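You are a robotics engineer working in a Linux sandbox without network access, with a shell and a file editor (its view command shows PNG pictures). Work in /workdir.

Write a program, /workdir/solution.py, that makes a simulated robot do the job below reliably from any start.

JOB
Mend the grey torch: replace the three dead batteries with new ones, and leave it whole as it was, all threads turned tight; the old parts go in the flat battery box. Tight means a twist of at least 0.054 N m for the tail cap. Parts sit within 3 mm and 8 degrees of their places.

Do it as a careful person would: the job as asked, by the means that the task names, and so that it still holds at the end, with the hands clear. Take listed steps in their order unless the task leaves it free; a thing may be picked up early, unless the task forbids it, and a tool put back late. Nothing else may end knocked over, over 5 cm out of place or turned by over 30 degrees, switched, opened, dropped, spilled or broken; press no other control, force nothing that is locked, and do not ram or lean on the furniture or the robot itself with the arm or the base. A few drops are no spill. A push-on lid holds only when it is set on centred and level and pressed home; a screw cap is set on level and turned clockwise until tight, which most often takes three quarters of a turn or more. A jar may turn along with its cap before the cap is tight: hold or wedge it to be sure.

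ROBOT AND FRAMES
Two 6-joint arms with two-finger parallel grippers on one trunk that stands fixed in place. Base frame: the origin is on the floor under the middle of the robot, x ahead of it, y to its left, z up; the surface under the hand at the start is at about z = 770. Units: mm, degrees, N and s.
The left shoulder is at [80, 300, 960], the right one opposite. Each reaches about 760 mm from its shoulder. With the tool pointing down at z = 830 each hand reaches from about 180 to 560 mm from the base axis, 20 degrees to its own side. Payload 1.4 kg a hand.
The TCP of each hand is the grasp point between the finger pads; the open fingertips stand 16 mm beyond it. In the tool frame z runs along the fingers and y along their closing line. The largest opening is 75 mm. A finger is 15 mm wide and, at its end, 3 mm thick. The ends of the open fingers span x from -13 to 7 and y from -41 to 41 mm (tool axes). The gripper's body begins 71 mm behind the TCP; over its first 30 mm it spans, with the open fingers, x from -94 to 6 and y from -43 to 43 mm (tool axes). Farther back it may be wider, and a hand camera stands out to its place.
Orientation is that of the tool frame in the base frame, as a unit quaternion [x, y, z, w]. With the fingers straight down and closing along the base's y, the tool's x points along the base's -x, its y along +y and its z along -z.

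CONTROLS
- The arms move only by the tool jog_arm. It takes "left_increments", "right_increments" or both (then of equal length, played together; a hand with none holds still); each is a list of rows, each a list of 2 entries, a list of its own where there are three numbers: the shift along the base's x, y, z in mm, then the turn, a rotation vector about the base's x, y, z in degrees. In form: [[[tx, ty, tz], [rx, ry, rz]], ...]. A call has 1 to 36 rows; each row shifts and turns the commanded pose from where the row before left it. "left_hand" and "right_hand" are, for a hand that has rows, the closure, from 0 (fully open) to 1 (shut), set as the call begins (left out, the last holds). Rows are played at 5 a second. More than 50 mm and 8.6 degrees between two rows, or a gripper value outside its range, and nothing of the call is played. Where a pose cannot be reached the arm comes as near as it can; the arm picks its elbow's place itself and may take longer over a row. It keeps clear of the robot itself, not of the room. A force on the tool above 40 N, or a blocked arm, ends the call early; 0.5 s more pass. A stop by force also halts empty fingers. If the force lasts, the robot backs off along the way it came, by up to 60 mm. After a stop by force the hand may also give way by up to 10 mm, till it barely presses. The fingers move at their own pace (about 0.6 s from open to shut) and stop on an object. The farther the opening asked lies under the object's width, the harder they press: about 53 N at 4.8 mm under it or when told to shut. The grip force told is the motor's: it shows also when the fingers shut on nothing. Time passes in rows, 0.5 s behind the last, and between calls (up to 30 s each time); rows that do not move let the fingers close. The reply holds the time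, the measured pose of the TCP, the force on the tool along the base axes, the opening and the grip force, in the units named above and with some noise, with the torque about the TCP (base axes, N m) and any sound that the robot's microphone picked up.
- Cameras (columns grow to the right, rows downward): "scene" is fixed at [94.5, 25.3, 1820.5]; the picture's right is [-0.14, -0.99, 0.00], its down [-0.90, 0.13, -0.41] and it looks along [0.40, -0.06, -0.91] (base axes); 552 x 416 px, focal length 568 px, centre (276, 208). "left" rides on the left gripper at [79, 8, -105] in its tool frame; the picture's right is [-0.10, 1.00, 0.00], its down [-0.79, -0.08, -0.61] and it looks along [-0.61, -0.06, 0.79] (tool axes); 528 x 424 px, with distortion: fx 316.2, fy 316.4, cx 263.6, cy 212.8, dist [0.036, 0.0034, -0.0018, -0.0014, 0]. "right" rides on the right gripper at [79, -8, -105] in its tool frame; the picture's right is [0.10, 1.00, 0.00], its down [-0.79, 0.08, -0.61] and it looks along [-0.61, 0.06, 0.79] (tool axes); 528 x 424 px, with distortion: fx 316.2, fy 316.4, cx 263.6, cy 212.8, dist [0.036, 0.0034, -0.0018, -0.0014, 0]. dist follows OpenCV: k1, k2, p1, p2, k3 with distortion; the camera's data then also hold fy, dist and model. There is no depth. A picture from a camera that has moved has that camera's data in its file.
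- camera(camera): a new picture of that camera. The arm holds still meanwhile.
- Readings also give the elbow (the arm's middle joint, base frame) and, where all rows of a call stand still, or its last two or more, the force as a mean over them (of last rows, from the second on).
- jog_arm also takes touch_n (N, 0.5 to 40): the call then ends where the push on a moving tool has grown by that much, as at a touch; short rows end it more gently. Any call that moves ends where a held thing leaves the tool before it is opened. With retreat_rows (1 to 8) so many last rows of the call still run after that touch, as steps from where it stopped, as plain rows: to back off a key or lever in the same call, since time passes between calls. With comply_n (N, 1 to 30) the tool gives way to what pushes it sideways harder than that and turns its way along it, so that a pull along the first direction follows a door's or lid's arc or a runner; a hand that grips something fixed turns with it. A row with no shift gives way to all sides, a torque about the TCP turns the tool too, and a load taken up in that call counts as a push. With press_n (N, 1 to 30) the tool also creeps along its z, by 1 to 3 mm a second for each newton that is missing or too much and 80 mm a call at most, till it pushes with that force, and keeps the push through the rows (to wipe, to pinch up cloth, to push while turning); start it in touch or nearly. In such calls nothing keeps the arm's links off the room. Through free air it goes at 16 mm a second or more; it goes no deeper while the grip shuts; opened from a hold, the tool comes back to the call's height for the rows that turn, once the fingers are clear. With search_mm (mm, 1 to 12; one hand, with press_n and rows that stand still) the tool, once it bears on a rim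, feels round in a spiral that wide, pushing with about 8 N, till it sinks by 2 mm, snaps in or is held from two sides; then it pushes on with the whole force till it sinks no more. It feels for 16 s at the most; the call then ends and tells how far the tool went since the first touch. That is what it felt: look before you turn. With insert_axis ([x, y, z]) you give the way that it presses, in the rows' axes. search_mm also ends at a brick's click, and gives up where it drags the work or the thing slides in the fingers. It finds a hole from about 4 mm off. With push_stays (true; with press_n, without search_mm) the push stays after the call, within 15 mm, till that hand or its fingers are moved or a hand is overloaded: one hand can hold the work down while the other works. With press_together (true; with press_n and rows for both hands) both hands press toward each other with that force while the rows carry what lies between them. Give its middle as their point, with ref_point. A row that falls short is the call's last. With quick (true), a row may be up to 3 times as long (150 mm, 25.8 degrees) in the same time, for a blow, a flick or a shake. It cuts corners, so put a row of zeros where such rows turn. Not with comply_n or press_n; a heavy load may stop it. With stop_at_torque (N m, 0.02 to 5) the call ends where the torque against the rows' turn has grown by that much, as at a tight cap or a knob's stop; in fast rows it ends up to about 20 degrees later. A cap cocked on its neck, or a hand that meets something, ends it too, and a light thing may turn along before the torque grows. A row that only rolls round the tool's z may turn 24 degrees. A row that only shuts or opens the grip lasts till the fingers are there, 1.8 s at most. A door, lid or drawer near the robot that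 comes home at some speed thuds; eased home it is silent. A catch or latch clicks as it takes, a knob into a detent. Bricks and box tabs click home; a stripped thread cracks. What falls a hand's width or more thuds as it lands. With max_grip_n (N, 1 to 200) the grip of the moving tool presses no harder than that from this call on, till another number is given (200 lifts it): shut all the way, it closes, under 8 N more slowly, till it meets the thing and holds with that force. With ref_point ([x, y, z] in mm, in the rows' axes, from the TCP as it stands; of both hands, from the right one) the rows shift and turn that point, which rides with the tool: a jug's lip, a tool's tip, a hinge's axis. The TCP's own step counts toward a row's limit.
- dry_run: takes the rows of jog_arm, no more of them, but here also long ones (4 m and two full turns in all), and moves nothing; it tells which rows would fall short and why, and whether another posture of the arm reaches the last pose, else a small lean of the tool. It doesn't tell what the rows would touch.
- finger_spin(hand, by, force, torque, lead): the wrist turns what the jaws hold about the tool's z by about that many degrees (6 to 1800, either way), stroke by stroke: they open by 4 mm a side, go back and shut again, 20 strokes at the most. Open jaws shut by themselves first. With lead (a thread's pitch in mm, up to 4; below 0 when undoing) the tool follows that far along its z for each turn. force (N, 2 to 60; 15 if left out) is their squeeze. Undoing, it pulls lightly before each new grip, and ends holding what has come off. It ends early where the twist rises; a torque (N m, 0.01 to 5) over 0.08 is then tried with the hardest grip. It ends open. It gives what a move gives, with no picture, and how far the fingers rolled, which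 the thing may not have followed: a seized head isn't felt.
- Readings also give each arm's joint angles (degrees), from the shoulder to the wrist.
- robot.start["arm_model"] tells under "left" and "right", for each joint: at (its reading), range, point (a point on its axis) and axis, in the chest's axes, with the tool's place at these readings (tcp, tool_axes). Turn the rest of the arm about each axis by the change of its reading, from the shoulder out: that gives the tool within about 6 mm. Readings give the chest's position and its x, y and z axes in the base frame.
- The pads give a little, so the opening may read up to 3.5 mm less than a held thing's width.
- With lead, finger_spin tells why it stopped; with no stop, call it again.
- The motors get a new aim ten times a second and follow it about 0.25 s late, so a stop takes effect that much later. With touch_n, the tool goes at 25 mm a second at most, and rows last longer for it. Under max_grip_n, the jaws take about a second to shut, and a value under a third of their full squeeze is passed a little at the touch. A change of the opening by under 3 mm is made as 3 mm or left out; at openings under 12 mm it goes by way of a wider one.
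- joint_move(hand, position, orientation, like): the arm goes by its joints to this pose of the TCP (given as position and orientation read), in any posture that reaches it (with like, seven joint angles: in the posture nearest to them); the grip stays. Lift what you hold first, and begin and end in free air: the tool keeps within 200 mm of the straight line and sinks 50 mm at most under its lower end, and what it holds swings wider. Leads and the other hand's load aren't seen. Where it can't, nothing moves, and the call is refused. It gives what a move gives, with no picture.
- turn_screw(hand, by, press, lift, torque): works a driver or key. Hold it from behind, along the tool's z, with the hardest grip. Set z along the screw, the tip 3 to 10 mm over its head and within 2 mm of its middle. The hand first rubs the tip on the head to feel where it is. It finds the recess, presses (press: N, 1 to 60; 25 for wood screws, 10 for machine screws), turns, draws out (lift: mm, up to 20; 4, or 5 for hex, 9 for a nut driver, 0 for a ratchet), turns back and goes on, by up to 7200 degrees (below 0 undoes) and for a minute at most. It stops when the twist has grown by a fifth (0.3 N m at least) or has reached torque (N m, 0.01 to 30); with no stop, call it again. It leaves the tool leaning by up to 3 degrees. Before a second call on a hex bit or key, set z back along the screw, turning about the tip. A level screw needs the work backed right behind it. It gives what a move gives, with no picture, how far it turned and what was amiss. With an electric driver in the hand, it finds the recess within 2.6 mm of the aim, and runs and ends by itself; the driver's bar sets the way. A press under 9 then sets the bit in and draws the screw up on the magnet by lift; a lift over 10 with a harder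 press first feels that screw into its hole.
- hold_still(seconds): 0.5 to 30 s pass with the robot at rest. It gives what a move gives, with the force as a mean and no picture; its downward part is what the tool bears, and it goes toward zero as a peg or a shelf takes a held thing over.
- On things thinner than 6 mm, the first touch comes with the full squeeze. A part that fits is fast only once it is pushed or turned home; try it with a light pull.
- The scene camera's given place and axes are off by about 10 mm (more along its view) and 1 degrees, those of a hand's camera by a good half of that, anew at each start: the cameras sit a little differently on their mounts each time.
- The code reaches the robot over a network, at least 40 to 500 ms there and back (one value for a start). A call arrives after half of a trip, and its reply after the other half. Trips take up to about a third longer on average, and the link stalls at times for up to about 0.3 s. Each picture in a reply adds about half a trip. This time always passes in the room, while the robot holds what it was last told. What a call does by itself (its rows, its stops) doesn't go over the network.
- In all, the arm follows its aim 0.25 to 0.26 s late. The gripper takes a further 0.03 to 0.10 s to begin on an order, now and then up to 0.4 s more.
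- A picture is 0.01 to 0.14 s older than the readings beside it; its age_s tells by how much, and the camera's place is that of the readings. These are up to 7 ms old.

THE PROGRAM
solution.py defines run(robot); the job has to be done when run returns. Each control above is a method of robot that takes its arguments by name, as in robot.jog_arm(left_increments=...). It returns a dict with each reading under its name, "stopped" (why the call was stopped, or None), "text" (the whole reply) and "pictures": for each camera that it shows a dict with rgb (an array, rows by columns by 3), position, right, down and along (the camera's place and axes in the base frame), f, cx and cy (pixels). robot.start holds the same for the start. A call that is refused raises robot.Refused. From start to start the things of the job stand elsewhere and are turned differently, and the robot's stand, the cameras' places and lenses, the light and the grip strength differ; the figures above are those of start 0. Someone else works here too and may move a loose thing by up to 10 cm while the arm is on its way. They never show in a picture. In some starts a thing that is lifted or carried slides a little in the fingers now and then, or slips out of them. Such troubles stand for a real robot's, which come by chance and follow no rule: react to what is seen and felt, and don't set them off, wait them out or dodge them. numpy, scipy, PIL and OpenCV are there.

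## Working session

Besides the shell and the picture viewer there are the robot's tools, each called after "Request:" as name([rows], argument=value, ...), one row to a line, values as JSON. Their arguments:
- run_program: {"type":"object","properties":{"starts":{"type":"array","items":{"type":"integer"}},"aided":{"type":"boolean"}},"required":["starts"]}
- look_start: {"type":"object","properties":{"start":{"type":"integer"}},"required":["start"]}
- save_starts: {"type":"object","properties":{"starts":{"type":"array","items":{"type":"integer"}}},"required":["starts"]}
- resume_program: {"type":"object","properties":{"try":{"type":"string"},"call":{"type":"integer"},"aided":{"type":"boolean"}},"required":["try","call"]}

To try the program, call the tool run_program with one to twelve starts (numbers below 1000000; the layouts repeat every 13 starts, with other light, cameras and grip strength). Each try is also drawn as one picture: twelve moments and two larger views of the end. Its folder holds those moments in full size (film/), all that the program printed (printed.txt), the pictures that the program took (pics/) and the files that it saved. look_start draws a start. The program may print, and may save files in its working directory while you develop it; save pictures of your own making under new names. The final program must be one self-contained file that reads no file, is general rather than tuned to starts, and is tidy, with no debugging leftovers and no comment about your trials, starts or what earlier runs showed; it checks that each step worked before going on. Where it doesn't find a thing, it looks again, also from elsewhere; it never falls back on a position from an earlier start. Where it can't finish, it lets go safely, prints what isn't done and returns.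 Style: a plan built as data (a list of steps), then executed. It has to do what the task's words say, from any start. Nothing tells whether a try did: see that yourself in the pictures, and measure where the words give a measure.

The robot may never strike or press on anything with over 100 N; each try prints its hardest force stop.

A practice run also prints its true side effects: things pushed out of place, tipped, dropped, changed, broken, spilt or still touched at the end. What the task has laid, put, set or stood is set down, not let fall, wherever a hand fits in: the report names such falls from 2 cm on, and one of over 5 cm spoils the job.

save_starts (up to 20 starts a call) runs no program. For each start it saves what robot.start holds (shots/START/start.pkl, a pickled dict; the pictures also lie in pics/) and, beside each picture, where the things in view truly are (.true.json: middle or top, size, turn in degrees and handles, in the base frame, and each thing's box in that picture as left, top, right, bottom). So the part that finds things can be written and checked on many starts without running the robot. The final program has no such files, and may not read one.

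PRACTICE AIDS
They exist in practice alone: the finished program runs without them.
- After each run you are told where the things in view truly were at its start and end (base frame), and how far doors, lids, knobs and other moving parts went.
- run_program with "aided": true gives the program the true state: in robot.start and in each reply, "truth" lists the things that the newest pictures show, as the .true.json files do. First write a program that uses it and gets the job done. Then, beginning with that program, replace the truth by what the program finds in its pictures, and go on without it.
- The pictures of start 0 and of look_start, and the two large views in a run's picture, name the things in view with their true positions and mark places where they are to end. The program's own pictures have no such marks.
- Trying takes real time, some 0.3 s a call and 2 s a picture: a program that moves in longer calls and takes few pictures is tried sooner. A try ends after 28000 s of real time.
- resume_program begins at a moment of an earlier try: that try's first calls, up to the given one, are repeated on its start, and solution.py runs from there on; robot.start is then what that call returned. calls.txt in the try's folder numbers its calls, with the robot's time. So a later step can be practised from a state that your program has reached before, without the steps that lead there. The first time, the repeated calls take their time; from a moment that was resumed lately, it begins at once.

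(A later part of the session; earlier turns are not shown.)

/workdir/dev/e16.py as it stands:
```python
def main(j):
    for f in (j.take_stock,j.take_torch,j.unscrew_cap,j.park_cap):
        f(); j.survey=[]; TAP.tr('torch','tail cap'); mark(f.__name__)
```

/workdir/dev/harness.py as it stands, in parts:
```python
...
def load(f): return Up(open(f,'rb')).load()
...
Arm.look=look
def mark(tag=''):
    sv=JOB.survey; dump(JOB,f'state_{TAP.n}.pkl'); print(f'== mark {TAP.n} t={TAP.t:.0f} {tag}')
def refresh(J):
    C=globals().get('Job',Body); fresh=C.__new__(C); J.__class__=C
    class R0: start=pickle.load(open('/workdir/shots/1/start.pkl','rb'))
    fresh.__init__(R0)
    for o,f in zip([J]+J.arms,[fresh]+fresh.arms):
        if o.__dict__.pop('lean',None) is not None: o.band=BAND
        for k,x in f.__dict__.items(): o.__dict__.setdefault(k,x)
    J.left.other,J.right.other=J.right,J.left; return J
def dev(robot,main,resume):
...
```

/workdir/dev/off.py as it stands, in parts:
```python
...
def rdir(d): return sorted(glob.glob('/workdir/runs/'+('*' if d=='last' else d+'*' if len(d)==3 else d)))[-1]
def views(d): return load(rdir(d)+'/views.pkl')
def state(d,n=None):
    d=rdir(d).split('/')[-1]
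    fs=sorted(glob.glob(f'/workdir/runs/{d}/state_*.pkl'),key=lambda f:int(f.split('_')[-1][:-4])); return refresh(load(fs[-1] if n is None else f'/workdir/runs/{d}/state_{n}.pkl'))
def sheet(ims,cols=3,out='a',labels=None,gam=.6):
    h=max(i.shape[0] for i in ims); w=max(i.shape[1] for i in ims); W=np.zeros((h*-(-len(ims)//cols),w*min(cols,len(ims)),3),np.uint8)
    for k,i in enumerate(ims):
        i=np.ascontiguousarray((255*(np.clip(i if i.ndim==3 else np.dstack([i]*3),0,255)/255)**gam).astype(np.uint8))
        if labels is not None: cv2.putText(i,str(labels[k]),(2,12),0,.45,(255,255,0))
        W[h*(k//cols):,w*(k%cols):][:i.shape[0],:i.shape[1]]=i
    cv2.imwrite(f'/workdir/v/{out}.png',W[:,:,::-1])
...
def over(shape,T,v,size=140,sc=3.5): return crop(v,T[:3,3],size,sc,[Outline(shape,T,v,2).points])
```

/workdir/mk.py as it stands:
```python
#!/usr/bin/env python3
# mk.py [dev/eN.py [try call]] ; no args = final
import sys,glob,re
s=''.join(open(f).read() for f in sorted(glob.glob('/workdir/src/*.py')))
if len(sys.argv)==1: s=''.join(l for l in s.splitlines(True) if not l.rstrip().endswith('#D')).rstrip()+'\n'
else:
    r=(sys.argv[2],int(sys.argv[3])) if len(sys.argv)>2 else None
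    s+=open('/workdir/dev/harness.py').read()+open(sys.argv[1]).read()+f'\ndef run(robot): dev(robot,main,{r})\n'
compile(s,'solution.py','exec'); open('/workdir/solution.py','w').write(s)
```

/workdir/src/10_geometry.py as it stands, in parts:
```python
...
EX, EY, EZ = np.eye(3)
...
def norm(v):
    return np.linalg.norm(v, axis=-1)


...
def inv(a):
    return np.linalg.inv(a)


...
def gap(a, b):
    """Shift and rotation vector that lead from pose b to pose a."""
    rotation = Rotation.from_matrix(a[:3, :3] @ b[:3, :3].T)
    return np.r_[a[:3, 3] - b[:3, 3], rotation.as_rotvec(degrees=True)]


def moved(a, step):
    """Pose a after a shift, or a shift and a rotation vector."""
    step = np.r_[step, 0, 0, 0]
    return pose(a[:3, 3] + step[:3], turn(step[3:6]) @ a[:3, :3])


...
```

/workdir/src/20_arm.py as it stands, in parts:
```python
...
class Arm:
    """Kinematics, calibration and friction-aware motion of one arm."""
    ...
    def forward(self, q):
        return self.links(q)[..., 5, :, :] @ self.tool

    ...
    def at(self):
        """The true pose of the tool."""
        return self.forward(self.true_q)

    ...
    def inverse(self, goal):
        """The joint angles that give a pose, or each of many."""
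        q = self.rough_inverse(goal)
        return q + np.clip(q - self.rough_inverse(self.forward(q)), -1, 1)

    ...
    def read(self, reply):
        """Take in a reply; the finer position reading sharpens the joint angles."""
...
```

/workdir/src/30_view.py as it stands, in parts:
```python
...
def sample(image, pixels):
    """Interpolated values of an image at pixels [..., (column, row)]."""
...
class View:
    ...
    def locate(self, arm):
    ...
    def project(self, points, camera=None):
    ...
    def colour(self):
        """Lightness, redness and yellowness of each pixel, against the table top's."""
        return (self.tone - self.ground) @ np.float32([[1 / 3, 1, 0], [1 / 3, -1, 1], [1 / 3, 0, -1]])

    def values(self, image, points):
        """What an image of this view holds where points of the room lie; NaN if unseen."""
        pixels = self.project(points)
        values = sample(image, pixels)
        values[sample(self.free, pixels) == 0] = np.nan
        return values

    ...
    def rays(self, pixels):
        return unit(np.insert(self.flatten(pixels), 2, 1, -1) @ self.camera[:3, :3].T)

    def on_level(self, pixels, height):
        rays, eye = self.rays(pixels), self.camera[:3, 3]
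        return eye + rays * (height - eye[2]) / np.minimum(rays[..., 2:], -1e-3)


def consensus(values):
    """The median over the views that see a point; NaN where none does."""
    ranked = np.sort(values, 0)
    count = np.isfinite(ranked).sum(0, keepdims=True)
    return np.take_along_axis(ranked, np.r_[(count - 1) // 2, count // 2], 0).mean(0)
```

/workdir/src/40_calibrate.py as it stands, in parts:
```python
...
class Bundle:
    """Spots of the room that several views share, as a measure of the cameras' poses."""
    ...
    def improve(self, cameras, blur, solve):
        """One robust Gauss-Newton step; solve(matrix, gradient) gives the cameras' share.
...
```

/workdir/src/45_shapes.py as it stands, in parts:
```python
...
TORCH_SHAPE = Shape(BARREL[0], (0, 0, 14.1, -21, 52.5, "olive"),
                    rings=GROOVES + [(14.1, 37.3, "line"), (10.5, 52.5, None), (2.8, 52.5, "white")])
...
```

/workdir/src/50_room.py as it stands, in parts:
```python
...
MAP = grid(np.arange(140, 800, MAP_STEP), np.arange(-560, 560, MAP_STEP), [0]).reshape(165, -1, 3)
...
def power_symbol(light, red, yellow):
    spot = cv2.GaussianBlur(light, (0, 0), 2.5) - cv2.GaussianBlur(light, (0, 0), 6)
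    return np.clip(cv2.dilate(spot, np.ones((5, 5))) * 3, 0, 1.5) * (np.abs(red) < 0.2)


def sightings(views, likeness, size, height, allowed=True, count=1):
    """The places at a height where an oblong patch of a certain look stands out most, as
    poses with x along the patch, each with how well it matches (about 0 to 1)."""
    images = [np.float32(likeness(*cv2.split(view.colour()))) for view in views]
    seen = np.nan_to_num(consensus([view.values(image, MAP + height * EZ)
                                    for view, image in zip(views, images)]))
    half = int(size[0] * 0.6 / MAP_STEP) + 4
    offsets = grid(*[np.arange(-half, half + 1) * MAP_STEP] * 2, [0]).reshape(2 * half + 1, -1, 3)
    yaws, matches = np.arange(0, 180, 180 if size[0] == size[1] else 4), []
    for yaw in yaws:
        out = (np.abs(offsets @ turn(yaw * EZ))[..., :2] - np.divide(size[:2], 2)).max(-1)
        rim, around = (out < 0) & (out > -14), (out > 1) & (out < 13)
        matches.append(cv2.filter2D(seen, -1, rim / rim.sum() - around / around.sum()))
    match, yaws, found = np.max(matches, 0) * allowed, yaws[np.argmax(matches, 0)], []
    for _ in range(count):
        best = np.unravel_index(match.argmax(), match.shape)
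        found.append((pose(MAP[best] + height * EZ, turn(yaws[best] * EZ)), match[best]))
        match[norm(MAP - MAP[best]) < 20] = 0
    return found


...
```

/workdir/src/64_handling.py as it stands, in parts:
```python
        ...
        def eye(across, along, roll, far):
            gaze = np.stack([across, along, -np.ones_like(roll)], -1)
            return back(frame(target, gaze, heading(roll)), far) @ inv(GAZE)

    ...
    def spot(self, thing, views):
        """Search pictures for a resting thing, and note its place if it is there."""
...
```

View /workdir/v/a.png

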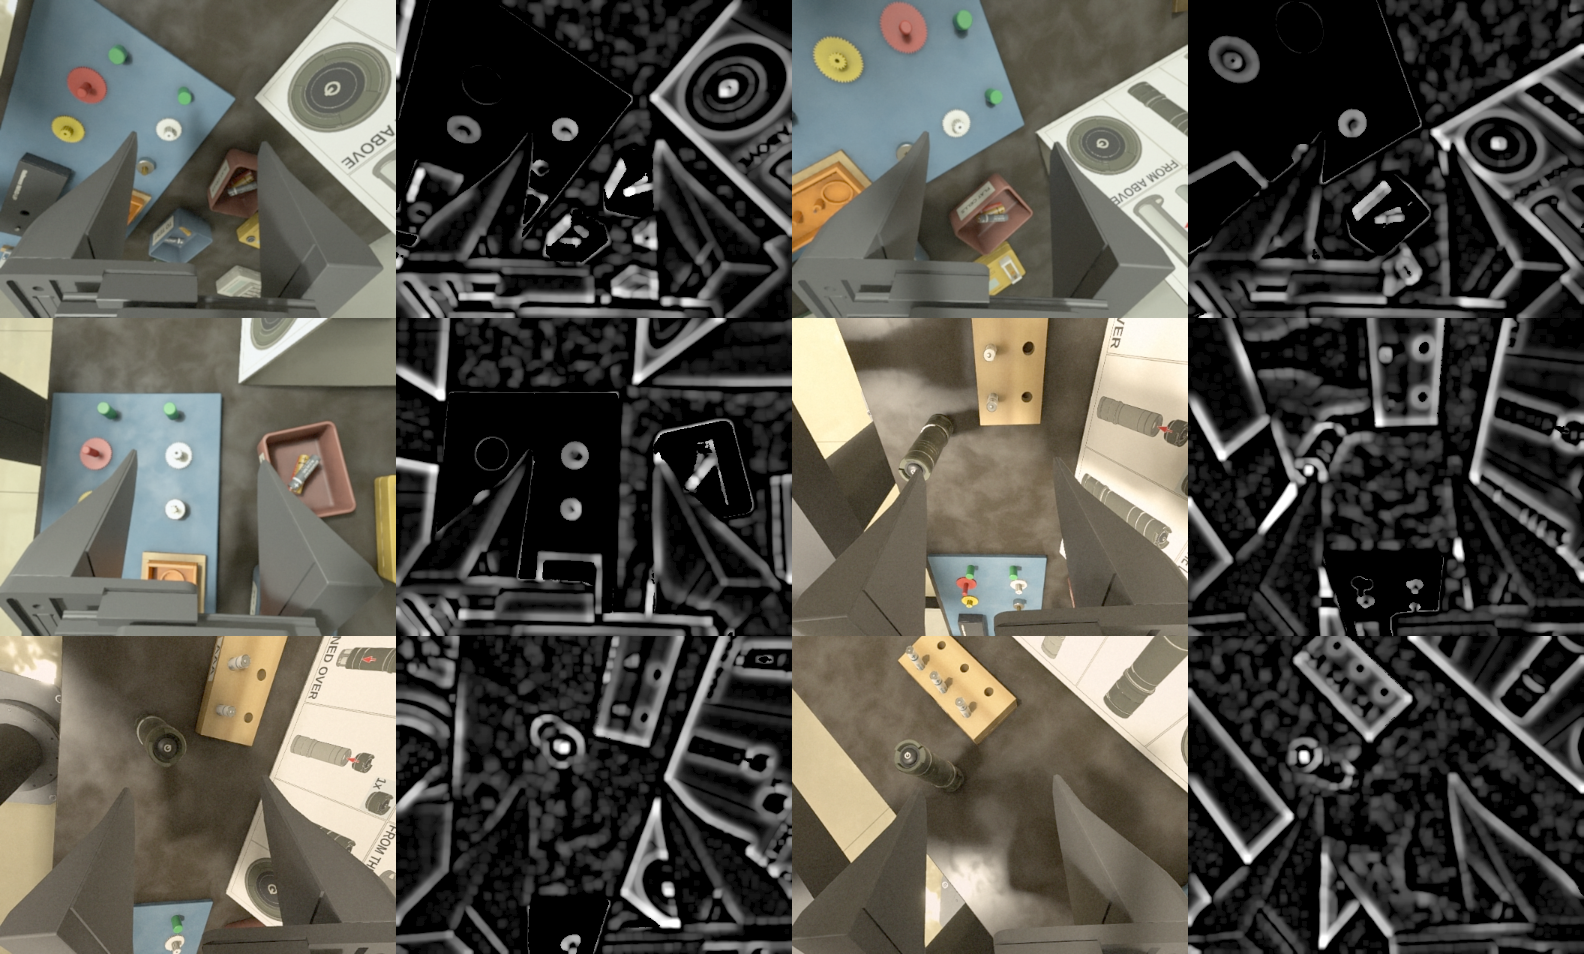

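```bash
cd /workdir; python - <<'E'
import re
p='src/50_room.py'; s=open(p).read()
s=s.replace('''    spot = cv2.GaussianBlur(light, (0, 0), 2.5) - cv2.GaussianBlur(light, (0, 0), 6)
    return np.clip(cv2.dilate(spot, np.ones((5, 5))) * 3, 0, 1.5) * (np.abs(red) < 0.2)
''','''    """A small light mark with nothing as light all around it."""
    spots = []
    for radius in 6, 9, 13:
        ring = cv2.circle(np.zeros((2 * radius + 1,) * 2, np.uint8), (radius, radius), radius, 1)
        blurred = cv2.GaussianBlur(light, (0, 0), radius / 4)
        spots.append(blurred - cv2.dilate(blurred, ring))
    return np.clip(cv2.dilate(np.max(spots, 0) * (np.abs(red) < 0.25), np.ones((13, 13))) * 3, 0, 1)
''')
s=s.replace('''    seen = np.nan_to_num(consensus([view.values(image, MAP + height * EZ)
                                    for view, image in zip(views, images)]))
''','''    seen = [view.values(image, MAP + height * EZ) for view, image in zip(views, images)]
    seen = np.nansum(seen, 0) / np.maximum(np.isfinite(seen).sum(0), min(len(views), 2.5))
''')
open(p,'w').write(s)
E
cat > dev/t17.py <<'E'
exec(open('/workdir/dev/off.py').read())
V=views('026'); J=state('026'); 
vs=list(V.values())
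ims=[]
for v in vs:
    c=v.colour(); s=power_symbol(*cv2.split(c))
    ims+= [np.maximum(v.rgb*.5, np.dstack([s*255,s*0,s*0]))]
t=time.time(); print(J.spot(J.torch,vs),time.time()-t)
print(J.torch.at[:3,3])
ims+=[over(TORCH_SHAPE,J.torch.at,v,130,3.2) for v in vs[3:]]
sheet(ims,3)
E
python dev/t17.py
```

```text
  spot torch [0.54, 0.32, 0.27, 0.3, 0.3, 0.26, 0.26] [(array([308., 230., 821.]), 0.39), (array([496.,   3., 819.]), 0.14), (array([285.,  44., 819.]), 0.01), (array([296., 261., 785.]), 0.13), (array([298., 268., 783.]), 0.11), (array([279., 202., 783.]), 0.08), (array([282., 205., 788.]), 0.12)]
True 3.3074958324432373
[308.36 230.12 821.45]
```

View /workdir/v/a.png

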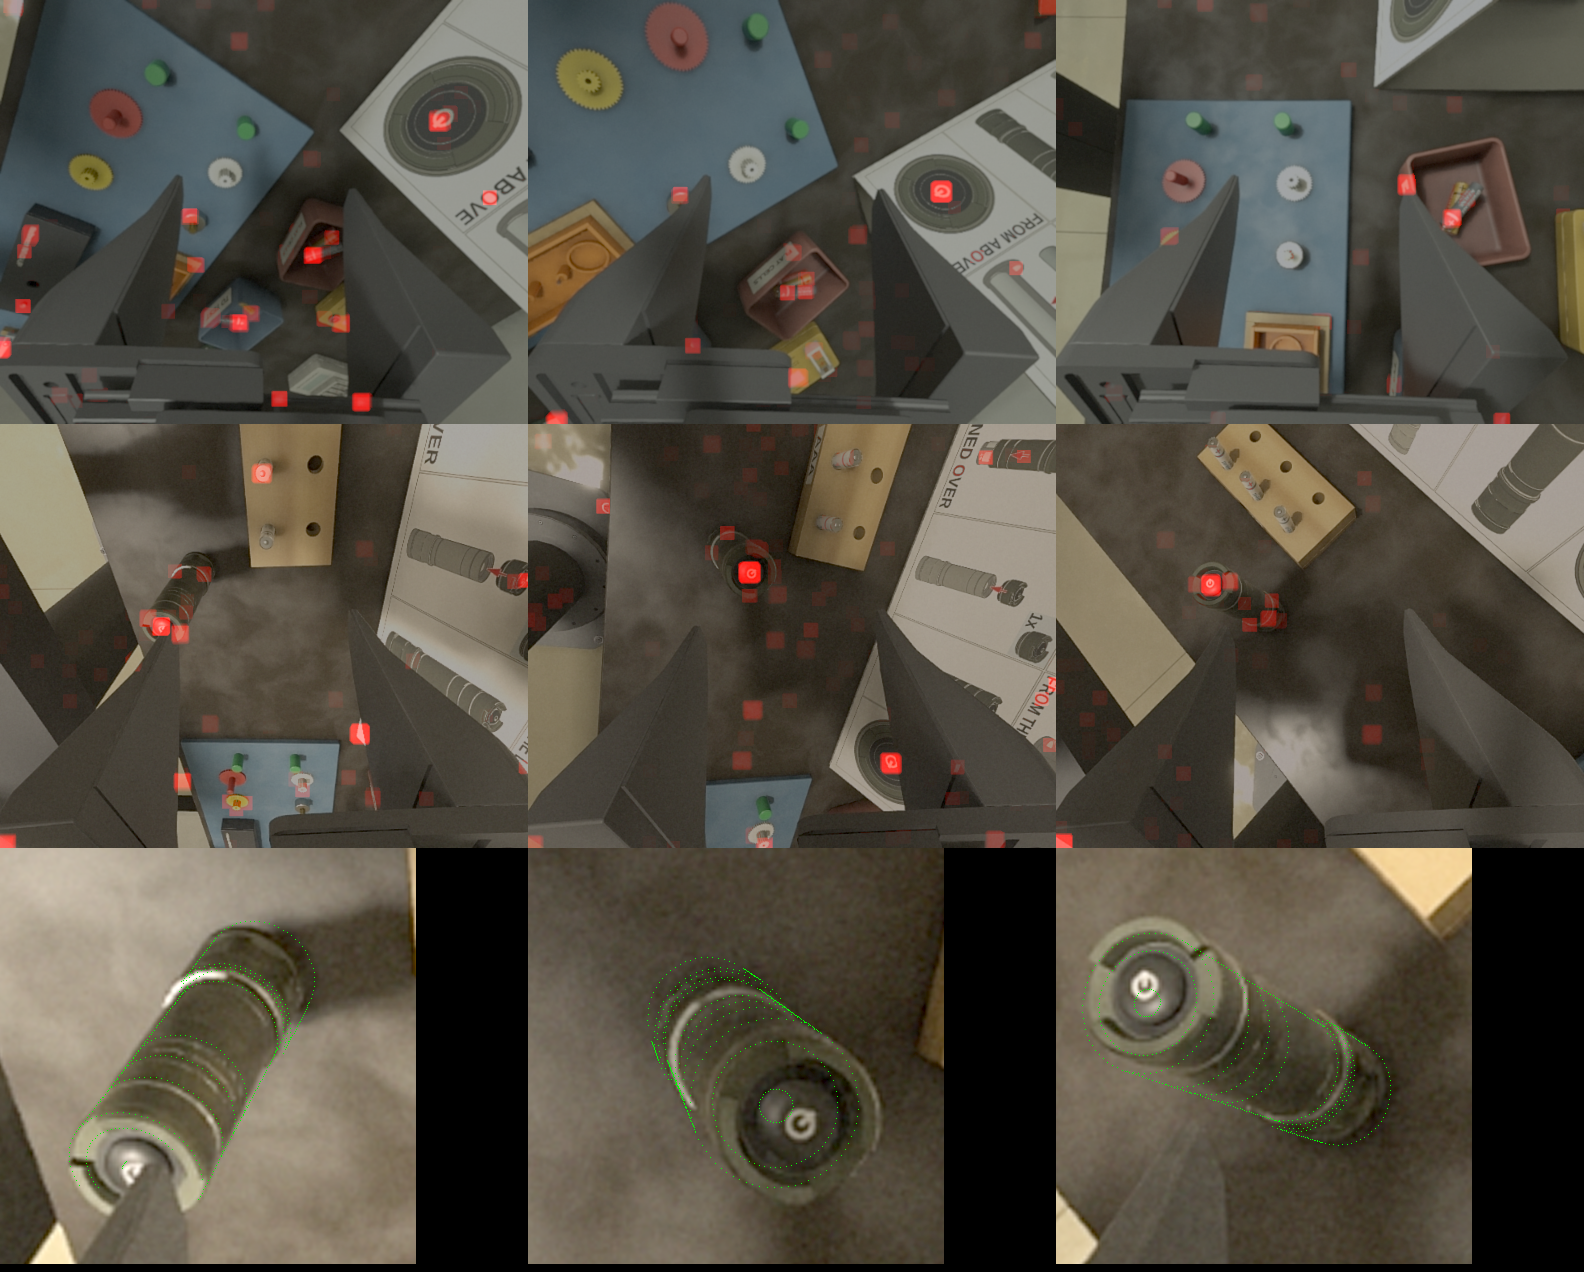

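```bash
cd /workdir; cat src/40_calibrate.py; cat > dev/t18.py <<'E'
exec(open('/workdir/dev/off.py').read())
V=views('026'); J=state('026'); J0=state('014_start3',72)
P=np.array([312.7,228,872])
def sym(v,P):
    l=v.tone.mean(2); b=cv2.GaussianBlur(l,(0,0),2.5)-cv2.GaussianBlur(l,(0,0),5); c=v.project(P)
    if not sample(v.free,c): return None
    Y,X=np.mgrid[:l.shape[0],:l.shape[1]]; b=b*(np.hypot(X-c[0],Y-c[1])<13); w=np.maximum(b-.7*b.max(),0)
    return np.array([(X*w).sum(),(Y*w).sum()])/w.sum(),b.max()
for v in list(V.values())+J0.survey:
    r=sym(v,P)
    if r is not None: print(getattr(v,'n',0),v.side,v.q.round(),v.lash.round(1),'px',(r[0]-v.project(P)).round(1),round(float(r[1]),2),'on',v.on_level(r[0],872).round(1),'d',norm(v.camera[:3,3]-P).round())
print(J.left.offset,J.right.offset)
E
python dev/t18.py
```

```text
# ---------------------------------------------------------------- calibration

def finger_edges(view, mount):
    """Pixels along the fingers' outline, and the outward normals there."""
    pixels, normals = [], []
    for side in (-1, 1):
        corners = (FINGER + EY * view.width / 2) * [1, side, 1]
        for a, b, count in zip(corners, corners[1:], (8, 8, 5, 2, 10, 10)):
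            line = view.project(np.linspace(a, b, count + 2), mount)
            pixels.append(line[1:-1])
            normals.append(unit(line[2:] - line[:-2])[:, ::-1] * [side, -side])
    return np.vstack(pixels), np.vstack(normals)


def fit_mount(arm, views):
    """Where the camera sits on the hand, from the dark fingers before a plain ground.

    Returns the mount and the outline's misfit in pixels."""
    def contrast(view, pixels, normals, reach):
        grey = greys[view]
        return sample(grey, pixels + reach * normals) - sample(grey, pixels - reach * normals)

    def rough(shift):
        mount = moved(arm.read_mount, shift)
        return sum(np.tanh(contrast(v, *finger_edges(v, mount), 5) / 20).sum() for v in views)

    def misfit(change):
        mount = moved(arm.read_mount, change)
        return np.concatenate([((finger_edges(v, mount)[0] - seen) * normals).sum(1)
                               for v, seen, normals in edges] + [change / [8, 8, 8, 0.8, 0.8, 0.8]])

    greys = {view: np.exp(view.tone).mean(2) for view in views}
    change = np.r_[max(grid(*[range(-18, 19, 3)] * 3), key=rough), 0, 0, 0]
    for reach in (10, 5, 2, 2):
        edges, steps = [], np.arange(-reach, reach + 0.01, 0.1)
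        for view in views:
            pixels, normals = finger_edges(view, moved(arm.read_mount, change))
            across = pixels[:, None] + steps[:, None] * normals[:, None]
            rise = gaussian_filter1d(contrast(view, across, normals[:, None], 1), 5)
            edges.append((view, pixels + steps[rise.argmax(1), None] * normals, normals))
        fit = least_squares(misfit, change, loss="soft_l1", max_nfev=10)
        change = fit.x
    return moved(arm.read_mount, change), np.percentile(np.abs(fit.fun), 80)


def features(view):
    grey = (255 * (cv2.cvtColor(view.rgb, cv2.COLOR_RGB2GRAY) / 255) ** 0.7).astype(np.uint8)
    mask = cv2.erode(view.free, np.ones((15, 15)))
    sift = cv2.SIFT_create(900, contrastThreshold=0.025, enable_precise_upscale=True)
    points, marks = sift.detectAndCompute(grey, mask)
    if len(points) < 10:
        return np.zeros((0, 2)), None
    return np.array([p.pt for p in points]), np.sqrt(marks / marks.sum(1, keepdims=True))


def tracks(views):
    """Spots seen in three views or more: view index, spot index and image-plane point."""
    found = [features(view) for view in views]
    flat = [v.flatten(p) if len(p) else p for v, (p, _) in zip(views, found)]
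    first = np.cumsum([0] + [len(p) for p in flat])
    links = []
    for i, j in itertools.combinations(np.flatnonzero(np.diff(first)), 2):
        alike = found[i][1] @ found[j][1].T
        a, b = np.arange(len(alike)), alike.argmax(1)
        second, best = np.partition(alike, -2)[:, -2:].T
        base = views[i].camera[:3, 3] - views[j].camera[:3, 3]
        skew = np.cross(views[i].rays(found[i][0]), views[j].rays(found[j][0])[b]) @ unit(base)
        good = ((alike.argmax(0)[b] == a) & (1 - best < 0.6 * (1 - second))
                & (np.abs(skew) < 0.15 + 25 / (norm(base) + 1)))
        a, b = a[good], b[good]
        if len(a) >= 14:
            fits = cv2.findEssentialMat(flat[i][a], flat[j][b], np.eye(3), cv2.USAC_DEFAULT, 0.99,
                                        1 / views[i].focal[0])[1]
            if fits is not None and fits.sum() >= 12:
                a, b = a[fits[:, 0] > 0], b[fits[:, 0] > 0]
                links += zip(-best[a], a + first[i], b + first[j])
    owner = np.repeat(np.arange(len(views)), np.diff(first))
    label = np.arange(len(owner))
    members = [{view: k} for k, view in enumerate(owner)]
    for _, a, b in sorted(links):
        kept, joined = members[label[a]], members[label[b]]
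        if kept.keys().isdisjoint(joined):
            label[list(joined.values())] = label[a]
            kept.update(joined)
    good = np.bincount(label)[label] >= 3
    return owner[good], np.unique(label[good], return_inverse=True)[1], np.vstack(flat)[good]


class Bundle:
    """Spots of the room that several views share, as a measure of the cameras' poses."""

    def __init__(self, views):
        self.view, self.spot, self.flat = tracks(views)
        if len(self.view) < 300:
            raise Trouble("too little is seen to calibrate the arms")
        self.focal, self.count = views[0].focal[0], self.spot.max() + 1
        cameras = np.array([view.camera for view in views])[self.view]
        rays = unit(np.einsum("nij,nj->ni", cameras[:, :3, :3], np.insert(self.flat, 2, 1, 1)))
        across = np.eye(3) - 0.999 * rays[:, :, None] * rays[:, None]
        guess = (cameras[:, :3, 3] + 350 * rays)[..., None]
        self.places = np.linalg.solve(self.per_spot(across), self.per_spot(across @ guess))[..., 0]

    def per_spot(self, values):
        total = np.zeros((self.count,) + values.shape[1:])
        np.add.at(total, self.spot, values)
        return total

    def improve(self, cameras, blur, solve):
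        """One robust Gauss-Newton step; solve(matrix, gradient) gives the cameras' share.

        Returns the median misfit in pixels."""
        axes, arrow = cameras[self.view, :3, :3], self.places[self.spot] - cameras[self.view, :3, 3]
        local = np.einsum("nji,nj->ni", axes, arrow)
        depth = np.maximum(local[:, 2:], 30)
        miss = self.focal * (self.flat - local[:, :2] / depth)
        weight = (depth > 30) / np.hypot(blur, norm(miss))[:, None]
        slope = np.dstack([np.tile(np.eye(2), (len(miss), 1, 1)), -local[:, :2] / depth])
        by_spot = slope @ axes.transpose(0, 2, 1) * (self.focal * weight / depth)[..., None]
        by_camera = np.dstack([-by_spot, np.radians(np.cross(by_spot, arrow[:, None]))])
        own = np.linalg.inv(self.per_spot(by_spot.transpose(0, 2, 1) @ by_spot) + 1e-5 * np.eye(3))
        own, by_spot, by_camera = (
            sparse.bsr_matrix((blocks, index, np.arange(len(index) + 1)),
                              (len(index) * blocks.shape[1], count * blocks.shape[2])).tocsr()
            for blocks, index, count in ((own, np.arange(self.count), self.count),
                                         (by_spot, self.spot, self.count),
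                                         (by_camera, self.view, len(cameras))))
        residual, shared = (miss * weight).ravel(), by_camera.T @ by_spot
        pull = by_spot.T @ residual
        step = solve((by_camera.T @ by_camera - shared @ own @ shared.T).toarray(),
                     by_camera.T @ residual - shared @ (own @ pull))
        self.places += (own @ (pull - shared.T @ step)).reshape(-1, 3)
        return np.median(norm(miss))


def fit_offsets(arms, views):
    """Adjust both arms' models so that all views agree. Returns the misfit in pixels."""
    bundle, count = Bundle(views), len(views)
    owners = [[arm.side for arm in arms].index(view.side) for view in views]
    spread = [0.4, 0.4, 0.4, 3, 3, 3, 2.4, 2.4, 2.4, 0.23, 0.23, 0.05] * 2
    prior = np.r_[spread, [0.3, 0.3, 0.3, 0.06, 0.06, 0.06] * count] ** -2.0
    state = np.zeros(len(prior))
    chain = np.hstack([np.zeros((6 * count, 24)), np.eye(6 * count)])
    for k, (view, owner) in enumerate(zip(views, owners)):
        arm = arms[owner]
        _, pivots, axes = arm.skeleton(view.q)
        axes, levers = np.vstack([axes, np.eye(3)]), view.camera[:3, 3] - pivots[np.r_[:6, 0, 0, 0]]
        turns = np.vstack([np.radians(np.cross(axes, levers)).T, axes.T])
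        turns[:3, :6] -= arm.jacobian(arm.first_q)[1][:3] * WRIST
        chain[6 * k:6 * k + 6, 12 * owner:12 * owner + 12] = np.c_[
            turns[:, :6], np.eye(6, 3), turns[:, 6:]]

    def solve(matrix, gradient):
        step = np.linalg.solve(chain.T @ matrix @ chain + np.diag(prior),
                               chain.T @ gradient - prior * state)
        state[:] += step
        return chain @ step

    for blur in (30, 20, 10, 10, 5, 5, 3, 2, 1.5, 1, 1, 0.7, 0.6, 0.5, 0.5, 0.5, 0.5):
        cameras = np.array([moved(view.camera, slack)
                            for view, slack in zip(views, state[24:].reshape(-1, 6))])
        bundle.improve(cameras, blur, lambda matrix, gradient: 0 * gradient)
        misfit = bundle.improve(cameras, blur, solve)
        for arm, (offset, seat) in zip(arms, state[:24].reshape(2, 2, 6)):
            arm.adjust(offset, seat)
        for view, owner in zip(views, owners):
            view.locate(arms[owner])
    return misfit


82 left [ 36.   6. 111.  60. 109. -27.] [ 1. -1.  1. -1.  1.  1.] px [2.1 1.5] 0.44 on [314.  227.4 872. ] d 180.0
84 left [ 55.  27. 103.  71. 127. -64.] [ 1.  1. -1.  1.  1. -1.] px [-8.1 -2.6] 0.46 on [309.8 233.4 872. ] d 214.0
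11 left [  0.   9. 109.  55.  45. -95.] [-1.  1.  1. -1. -1. -1.] px [5.  2.3] 0.41 on [312.4 225.6 872. ] d 164.0
47 right [ -0.  10. 110.  54.  45. -95.] [-1.  1.  1. -1. -1. -1.] px [-0.1 -0.9] 0.15 on [315.  215.6 872. ] d 587.0
49 right [  5. -21.  84.  65.  80. -60.] [ 1. -1. -1.  1.  1.  1.] px [-0.7 -1.2] 0.25 on [314. 225. 872.] d 707.0
[ 0.55  0.11  0.23  1.59  2.31 -4.75] [ 0.6   0.39 -0.02  1.84  1.07  2.8 ]
```

```bash
cd /workdir; cat >> dev/t18.py <<'E'
def tri(obs):
    A=np.zeros((3,3)); b=np.zeros(3)
    for v,p in obs:
        d=v.rays(p); M=np.eye(3)-np.outer(d,d); A+=M; b+=M@v.camera[:3,3]
    X=np.linalg.solve(A,b); return X,[(v.project(X)-p).round(1) for v,p in obs]
V[80].free[:]=1
vs=[V[80],V[82],V[84]]+[v for v in J0.survey if getattr(v,'n',0)==11]
obs=[(v,sym(v,P)[0]) for v in vs]
print(tri(obs)); print(tri(obs[1:3])); print([v.camera[:3,3] for v in vs])
# residual of scan views against the bundle
allv=J0.survey+list(V.values())
for v in allv: v.locate(J.left if v.side=='left' else J.right)
B=Bundle(allv); n=len(allv); st=np.zeros(6*n)
prior=np.r_[[.3,.3,.3,.06,.06,.06]*28,[5,5,5,2,2,2]*6]**-2.
def solve(m,g):
    s=np.linalg.solve(m+np.diag(prior),g-prior*st); st[:]+=s; return s
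for blur in (10,5,5,3,2,1,1,.5,.5,.5):
    cams=np.array([moved(v.camera,s) for v,s in zip(allv,st.reshape(-1,6))]); B.improve(cams,blur,lambda m,g:0*g); mf=B.improve(cams,blur,solve)
print(mf)
for k in range(28,34):
    v=allv[k]; a=J.left if v.side=='left' else J.right
    T=cams[k]@inv(a.mount); print(v.n,(B.view==k).sum(),st.reshape(-1,6)[k],'dq',a.inverse(T)-a.inverse(v.tool),v.q.round(),v.lash.round(1))
E
python dev/t18.py | tail -12
```

```text
49 right [  5. -21.  84.  65.  80. -60.] [ 1. -1. -1.  1.  1.  1.] px [-0.7 -1.2] 0.25 on [314. 225. 872.] d 707.0
[ 0.55  0.11  0.23  1.59  2.31 -4.75] [ 0.6   0.39 -0.02  1.84  1.07  2.8 ]
(array([311.81, 229.61, 875.38]), [array([5.7, 2.6]), array([-2. , -3.5]), array([2.7, 0.4]), array([-9.7,  4.8])])
(array([311.99, 228.52, 879.65]), [array([-0.6,  0.2]), array([ 0.1, -0.5])])
[array([ 400.8 ,  341.49, 1047.01]), array([ 275.61,  255.64, 1045.81]), array([ 353.27,  115.98, 1050.19]), array([416.83, 331.95, 945.39])]
0.39887921738138177
74 96 [ 2.34 -0.54  0.63  0.06 -0.34  0.31] dq [-0.24  0.42 -0.83  0.12  0.08 -0.56] [33. 28. 76. 70. 85. 91.] [ 1.  1. -1.  1. -1.  1.]
76 130 [ 4.34 -0.64  0.02 -0.1  -0.35  0.08] dq [-0.24  0.77 -1.32  0.36  0.18 -0.35] [16. 24. 90. 61. 64. 41.] [-1. -1.  1. -1. -1. -1.]
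78 7 [-2.5   1.66 -3.22  0.32 -1.49 -0.49] dq [ 0.28 -0.81  2.2  -3.55 -0.36  0.98] [ 1. 34. 88. 63. 44. 91.] [-1.  1. -1.  1. -1.  1.]
80 13 [ 5.35  3.21  0.07 -0.52 -2.04 -0.53] dq [-0.66 -0.48  0.31 -2.    0.09 -1.19] [ 13.  18.  91.  74.  89. -70.] [ 1.  1. -1.  1. -1. -1.]
82 39 [ 2.9   4.39 -1.07 -0.39 -0.75 -0.56] dq [-0.77 -0.78  0.88 -1.49  0.16 -1.42] [ 36.   6. 111.  60. 109. -27.] [ 1. -1.  1. -1.  1.  1.]
84 0 [0. 0. 0. 0. 0. 0.] dq [ 0. -0. -0.  0.  0.  0.] [ 55.  27. 103.  71. 127. -64.] [ 1.  1. -1.  1.  1. -1.]
```

```bash
cd /workdir; cat > dev/t19.py <<'E'
exec(open('/workdir/dev/off.py').read())
L=load(rdir('026')+'/log.pkl'); V=views('026')
for n,name,kw,r in L:
    print(n,name,r.get('time'),r.get('left_joint angles'),r.get('right_joint angles'),V[n].q if n in V else '')
print(L[-1][3]['text'])
E
python dev/t19.py; ls runs/026_start3 runs/026_start3/pics; cat runs/026_start3/pics/*left.json | head -40
```

```text
73 jog_arm 170.9 [-4.6, 2.1, 0.0, 108.2, 68.1, 90.4, -4.3] [32.5, 28.1, 0.0, 76.0, 69.0, 86.3, 91.0] 
74 camera None None None [32.73 28.13 75.99 69.79 85.45 91.18]
75 jog_arm 174.7 [-4.6, 2.1, 0.0, 108.2, 68.1, 90.5, -4.3] [15.5, 24.3, 0.0, 89.9, 60.2, 64.7, 41.5] 
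76 camera None None None [15.63 24.43 89.81 60.85 64.36 41.2 ]
77 jog_arm 178.8 [-4.6, 2.1, 0.0, 108.2, 68.1, 90.5, -4.3] [0.8, 33.9, 0.0, 88.6, 62.4, 45.2, 91.2] 
78 camera None None None [ 0.99 34.04 88.38 63.15 44.4  90.54]
79 jog_arm 183.0 [13.1, 18.5, 0.0, 89.9, 75.0, 89.6, -69.5] [0.7, 34.0, 0.0, 88.6, 62.4, 45.2, 91.3] 
80 camera None None None [ 13.07  18.09  90.5   74.06  88.71 -69.55]
81 jog_arm 187.1 [35.7, 6.7, 0.0, 110.8, 61.3, 109.5, -26.4] [0.7, 34.0, 0.0, 88.5, 62.4, 45.2, 91.3] 
82 camera None None None [ 35.68   6.48 111.02  60.5  109.4  -26.65]
83 jog_arm 191.1 [55.0, 27.2, 0.0, 102.0, 72.2, 128.0, -62.4] [0.7, 34.0, 0.0, 88.4, 62.4, 45.2, 91.3] 
84 camera None None None [ 55.    26.69 102.58  71.22 127.33 -63.56]
taken
runs/026_start3:
calls.txt
film
film.png
log.pkl
log.txt
pics
printed.txt
solution.py
state_84.pkl
views.pkl

runs/026_start3/pics:
097_right.json
097_right.png
099_right.json
099_right.png
101_right.json
101_right.png
104_left.json
104_left.png
106_left.json
106_left.png
108_left.json
108_left.png
{"position": [389.7, 344.2, 1056.0], "right": [0.9977, 0.0319, -0.06], "down": [0.0618, -0.7941, 0.6047], "along": [-0.0284, -0.607, -0.7942], "f": 316.2, "cx": 263.6, "cy": 212.8, "fy": 316.4, "dist": [0.036, 0.0034, -0.0018, -0.0014, 0], "model": "radial", "age_s": 0.127}{"position": [261.2, 252.4, 1049.0], "right": [0.8917, 0.3438, 0.2942], "down": [0.1871, -0.872, 0.4523], "along": [0.412, -0.3484, -0.8419], "f": 316.2, "cx": 263.6, "cy": 212.8, "fy": 316.4, "dist": [0.036, 0.0034, -0.0018, -0.0014, 0], "model": "radial", "age_s": 0.13}{"position": [337.1, 124.9, 1055.6], "right": [0.7845, -0.6077, -0.1235], "down": [-0.6182, -0.7821, -0.0788], "along": [-0.0488, 0.1382, -0.9892], "f": 316.2, "cx": 263.6, "cy": 212.8, "fy": 316.4, "dist":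 [0.036, 0.0034, -0.0018, -0.0014, 0], "model": "radial", "age_s": 0.115}
```

```bash
cd /workdir; cat dev/recal.py; cat > dev/t19.py <<'E'
exec(open('/workdir/dev/off.py').read())
for s in (1,3,4):
    J=state(f'014_start{s}',72); st=pickle.load(open(f'shots/{s}/start.pkl','rb'))
    for a in J.arms:
        b=Arm(None,st,a.side); print(s,gap(a.read_mount,b.read_mount),gap(a.mount,a.read_mount),np.abs(a.tool-b.tool).max(),np.abs(a.twists-b.twists).max(),a.zero-b.zero)
    q=np.array([55,27.2,102,72,128,-62]); print(a.inverse(a.forward(q))-q)
E
python dev/t19.py
```

```text
__name__='x'; exec(open('/workdir/dev/t10.py').read())
for s in range(12):
    j=state(f'014_start{s}',72); st=pickle.load(open(f'shots/{s}/start.pkl','rb'))
    for a in j.arms: a.first_q=np.array(st[a.side+'_joint angles'])[JOINTS]; a.adjust(np.zeros(6),np.zeros(6)); a.band=BAND; a.bias=np.zeros(6); a.__dict__.pop('lean',0)
    for v in j.survey: v.locate(j.arms[v.side=='right'])
    e,j.spots=fit_offsets(j.arms,j.survey); j.robot=Tap.__new__(Tap); dump(j,f'runs/014_start{s}/state_72.pkl')
    cap=[t['centre'] for v in j.survey for t in v.truth if t['name']=='tail cap'][0]+8*EZ
    print(s,round(e,2),len(j.spots),symbol(j.survey,cap))
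1 [-0. -0.  0.  0. -0.  0.] [-0.21 -5.18  3.84 -0.08  0.16  0.23] 0.0 0.0 [0. 0. 0. 0. 0. 0.]
1 [-0.  0.  0.  0.  0.  0.] [ 0.22 -2.83  5.18 -0.21  0.65  0.15] 1.734723475976807e-18 0.0 [0. 0. 0. 0. 0. 0.]
[ 0. -0.  0.  0.  0.  0.]
3 [-0. -0.  0. -0. -0. -0.] [ 1.15  0.79  9.66 -0.66 -0.11  0.27] 1.1102230246251565e-16 27.38456816007789 [0. 0. 0. 0. 0. 0.]
3 [-0.  0.  0. -0. -0.  0.] [ 1.64 -2.08  0.08 -0.5   0.02  0.19] 1.1102230246251565e-16 21.359096255507893 [0. 0. 0. 0. 0. 0.]
[-0.    0.01 -0.01  0.01  0.01 -0.  ]
4 [-0. -0.  0. -0.  0. -0.] [-7.42  6.78 -2.4  -0.47 -0.03 -0.78] 3.3306690738754696e-16 6.09738265850966 [0. 0. 0. 0. 0. 0.]
4 [-0.  0.  0.  0.  0.  0.] [-4.14  4.15  2.27 -0.09 -0.02 -0.  ] 2.220446049250313e-16 0.8377661859878822 [0. 0. 0. 0. 0. 0.]
[-0. -0.  0.  0.  0. -0.]
```

```bash
cd /workdir; python - <<'E'
p='dev/harness.py'; s=open(p).read()
s=s.replace("    J.left.other,J.right.other=J.right,J.left; return J","    for a in J.arms: a.twists[:,:3,:3]=np.cross(np.eye(3),a.axes[:,None]); a.twists[:,:3,3]=np.cross(a.pivots,a.axes)\n    J.left.other,J.right.other=J.right,J.left; return J")
open(p,'w').write(s)
E
./mk.py dev/e16.py 014_start3 72
```

```text
(no output)
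```

Request:
resume_program(try="014_start3", call=72, aided=true)

```text
start 3: the program ran to its end; ended at 412 s after 126 calls; force stops 0; side effects: torch is still touched; picture: runs/027_start3/film.png
truly, at the start (base frame, mm): torch middle [316.0, 228.0, 822.0], turned -39.0 degrees; new white battery middle [387.0, 355.0, 798.0], turned 149.0 degrees; new white battery middle [386.0, 310.0, 798.0], turned 149.0 degrees; new white battery middle [386.0, 265.0, 798.0], turned 149.0 degrees; tail cap middle [316.0, 228.0, 867.0], turned -39.0 degrees; flat battery box top [556.0, -125.0, 773.0], turned -77.0 degrees; lower case middle [415.0, -305.0, 796.0], turned -90.0 degrees; battery stand middle [404.0, 310.0, 781.0], turned -91.0 degrees; grey torch button middle [316.0, 228.0, 875.0], slid to -0.0 (shut 0.0, open 2.0); assembly board middle [355.0, -305.0, 779.0], turned -90.0 degrees; upper case middle [305.0, -305.0, 792.0], turned -90.0 degrees; grey torch zoom head middle [316.0, 228.0, 786.0], slid to 0.0 (shut 0.0, open 14.0); dynamo middle [415.0, -170.0, 791.0], turned -90.0 degrees; lamp board middle [415.0, -440.0, 794.0], turned -90.0 degrees; test battery box middle [542.0, -280.0, 791.0], turned -95.0 degrees; untested alkaline battery middle [542.0, -306.0, 779.0], turned 17.0 degrees
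truly, at the end (base frame, mm): battery carrier middle [448.0, 84.0, 860.0], turned 42.0 degrees; torch middle [456.0, 74.0, 855.0], turned 43.0 degrees; tail cap middle [340.0, 420.0, 779.0], turned -162.0 degrees; grey torch zoom head middle [476.0, 48.0, 839.0], slid to 0.1 (shut 0.0, open 14.0); grey torch button middle [340.0, 420.0, 787.0], slid to -0.0 (shut 0.0, open 2.0); battery stand middle [404.0, 310.0, 781.0], turned -91.0 degrees; storage cell middle [405.0, -53.0, 789.0], turned -90.0 degrees; torch leaflet middle [589.0, 196.0, 903.0], turned -92.0 degrees; storage cell middle [325.0, -53.0, 789.0], turned -90.0 degrees; small gear middle [415.0, -105.0, 788.0], turned -90.0 degrees; flat battery box middle [556.0, -125.0, 791.0], turned -77.0 degrees; drive gear middle [310.0, -105.0, 792.0], turned -90.0 degrees; dynamo middle [415.0, -170.0, 791.0], turned -90.0 degrees; middle gear middle [310.0, -170.0, 786.0], turned -90.0 degrees; battery tester middle [680.0, -180.0, 787.0], turned -90.0 degrees; untested alkaline battery middle [539.0, -267.0, 779.0], turned 157.0 degrees
truly, parts that move: grey torch button slides from 0 (shut) to 2 (open) mm: -0 at the start, -0 to -0 on the way, -0 at the end; grey torch zoom head slides from 0 (shut) to 14 (open) mm: 0 at the start, 0 to 0.1 on the way, 0.1 at the end
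```

```bash
cd /workdir; ./lg
```

```text
stand [400. 308. 789.5] 0.7084301893237834
box [ 544. -124. 809.5] 0.5610351525247237
 choose look [ 0.25 -0.32 123.35 310. ] 0.39
 choose look [ 0.34 0.22 124.91 310. ] 0.23
 choose look [ -0.19 0.35 93.44 311.63] 0.23
 choose look [ -0.06 -0.4 89.63 310. ] 0.26
 choose look [ 0.39 -0.1 109.03 310. ] 0.21
 choose look [ 0.13 0.38 39.43 310.14] 0.24
stand [400. 308. 789.5] 0.6372016846578182
 spot torch [0.78, 0.33, 0.31, 0.29, 0.29, 0.27, 0.27] [(([313., 227., 819.]), 0.48), (([464., 7., 822.]), 0.09), (([475., -78., 823.]), 0.13), (([ 316., -284., 784.]), 0.21), (([ 318., -285., 785.]), 0.18), (([302., 261., 782.]), 0.12), (([300., 264., 785.]), 0.1)]
 T torch [316.0, 228.0, 822.0] yaw -39.0 tilt 0 [782.0, 862.0] 
 T tail cap [316.0, 228.0, 867.0] yaw -39.0 tilt 0 [858.0, 876.0] 
== mark 84 t=193 take_stock
 choose pick up the torch [85.6 0.9] 0.19
 measure 87 torch [0.48 0.9 2.34 0.4 0.42 0. ] 0.58
 measure 89 torch [0.01 0.44 0.67 0. 0.41 0. ] 0.66
 measure 91 torch [-0.18 -0. -0.2 -0.1 -0.01 -0. ] 0.7
 grip 92 torch 28.0
 choose hand over the torch [422.73 118.09 850. 118.84 40.44 53.76 -8.3 0.02] 1.34
 measure 101 torch [ 3.11 -1.07 0.43 0.08 0.1 -0.06] 0.68
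 measure 104 torch [-0.6 -0.03 0.11 0.59 0.33 -0.01] 0.61
 measure 108 torch [-1.51 2.24 0.89 0.01 -0.16 0.17] 0.65
 grip 115 torch 28.0
 T torch [431.0, 119.0, 852.0] yaw 42.0 tilt 50 [813.0, 892.0] 
 T tail cap [413.0, 148.0, 882.0] yaw 42.0 tilt 50 [862.0, 901.0] 
== mark 118 t=251 take_torch
 choose turn the cap [414.83 99.36 850. 134.68 33.23 -18.58 25.37 0.81] 1.79
 measure 129 torch [-0.28 1.17 0.5 -1.06 -0.12 -0.96] 0.58
 measure 133 torch [ 0.61 -1.3 -1.4 0.11 0.03 0.08] 0.57
 measure 137 torch [ 0.6 1.03 -0.54 0.34 -0.14 0.49] 0.59
 grip 140 tail cap 28.4
 pull 143 2.8 28.4
 measure 146 torch [-0.31 0.82 1.28 -1. -0.77 -0.22] 0.64
 grip 153 tail cap 27.8
 pull 156 0.4 27.8
 measure 159 torch [-0.84 0.49 0.36 -0.93 -0.08 -0.85] 0.61
 grip 161 tail cap 28.0
 pull 164 1.3 28.0
 measure 167 torch [ 0.31 -3.54 -0.87 1.07 -0.25 1.3 ] 0.64
 grip 173 tail cap 27.8
 pull 176 2.1 27.8
 measure 179 torch [ 0.65 -0.51 -0.21 0.35 0.12 0.21] 0.59
 grip 182 tail cap 28.0
 pull 185 29.2 28.2
 T torch [454.0, 73.0, 852.0] yaw 43.0 tilt 64 [820.0, 885.0] 
 T tail cap [382.0, 133.0, 902.0] yaw 123.0 tilt 59 [884.0, 920.0] 
== mark 186 t=391 unscrew_cap
 choose set down the tail cap [333.79 420. 41.39 -53.67 0.33] -1.7
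 measure 188 tail cap [ 0.69 -0.89 0.63 -0.95 -0.89 -0.01] 0.71
 measure 198 tail cap [ 0.9 -1.45 -0.18 -0.02 0.07 -0. ] 0.68
 T torch [456.0, 74.0, 855.0] yaw 43.0 tilt 64 [822.0, 888.0] 
 T tail cap [340.0, 420.0, 779.0] yaw -162.0 tilt 0 [770.0, 788.0] 
== mark 198 t=412 park_cap
== mark 198 t=412 end
```

```bash
cd /workdir; cat sv.py; python - <<'E'
p='dev/harness.py'; s=open(p).read()
s=s.replace("def mark(tag=''):","""_fit=fit_shape
def fit_shape(shape,guess,spread,views,about=None):
    r=_fit(shape,guess,spread,views,about)
    views[-1].__dict__.setdefault('fits',[]).append((shape,guess,*r)); return r
def mark(tag=''):""")
open(p,'w').write(s)
E
./sv.py 027 260 1.3 5 87..198
```

```text
#!/usr/bin/env python3
# sv.py run [size scale cols] n...   views of a run -> v/a.png (size 0 = whole)
exec(open('/workdir/dev/off.py').read())
sheet([np.zeros((8,8,3))]); V=views(sys.argv[1]); size,sc,cols=int(sys.argv[2]),float(sys.argv[3]),int(sys.argv[4]); K=sorted(V); ns=[]
for a in sys.argv[5:] or [':']:
    if ':' in a: ns+=eval(f'K[{a}]')
    elif '..' in a: lo,hi=map(int,a.split('..')); ns+=[k for k in K if lo<=k<=hi]
    else: ns.append(int(a))
sheet([crop(V[n],None,size,sc) if size else cv2.resize(V[n].rgb,None,fx=sc,fy=sc,interpolation=cv2.INTER_AREA) for n in ns],cols,labels=[f'{n}{V[n].side[0]}' for n in ns])
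```

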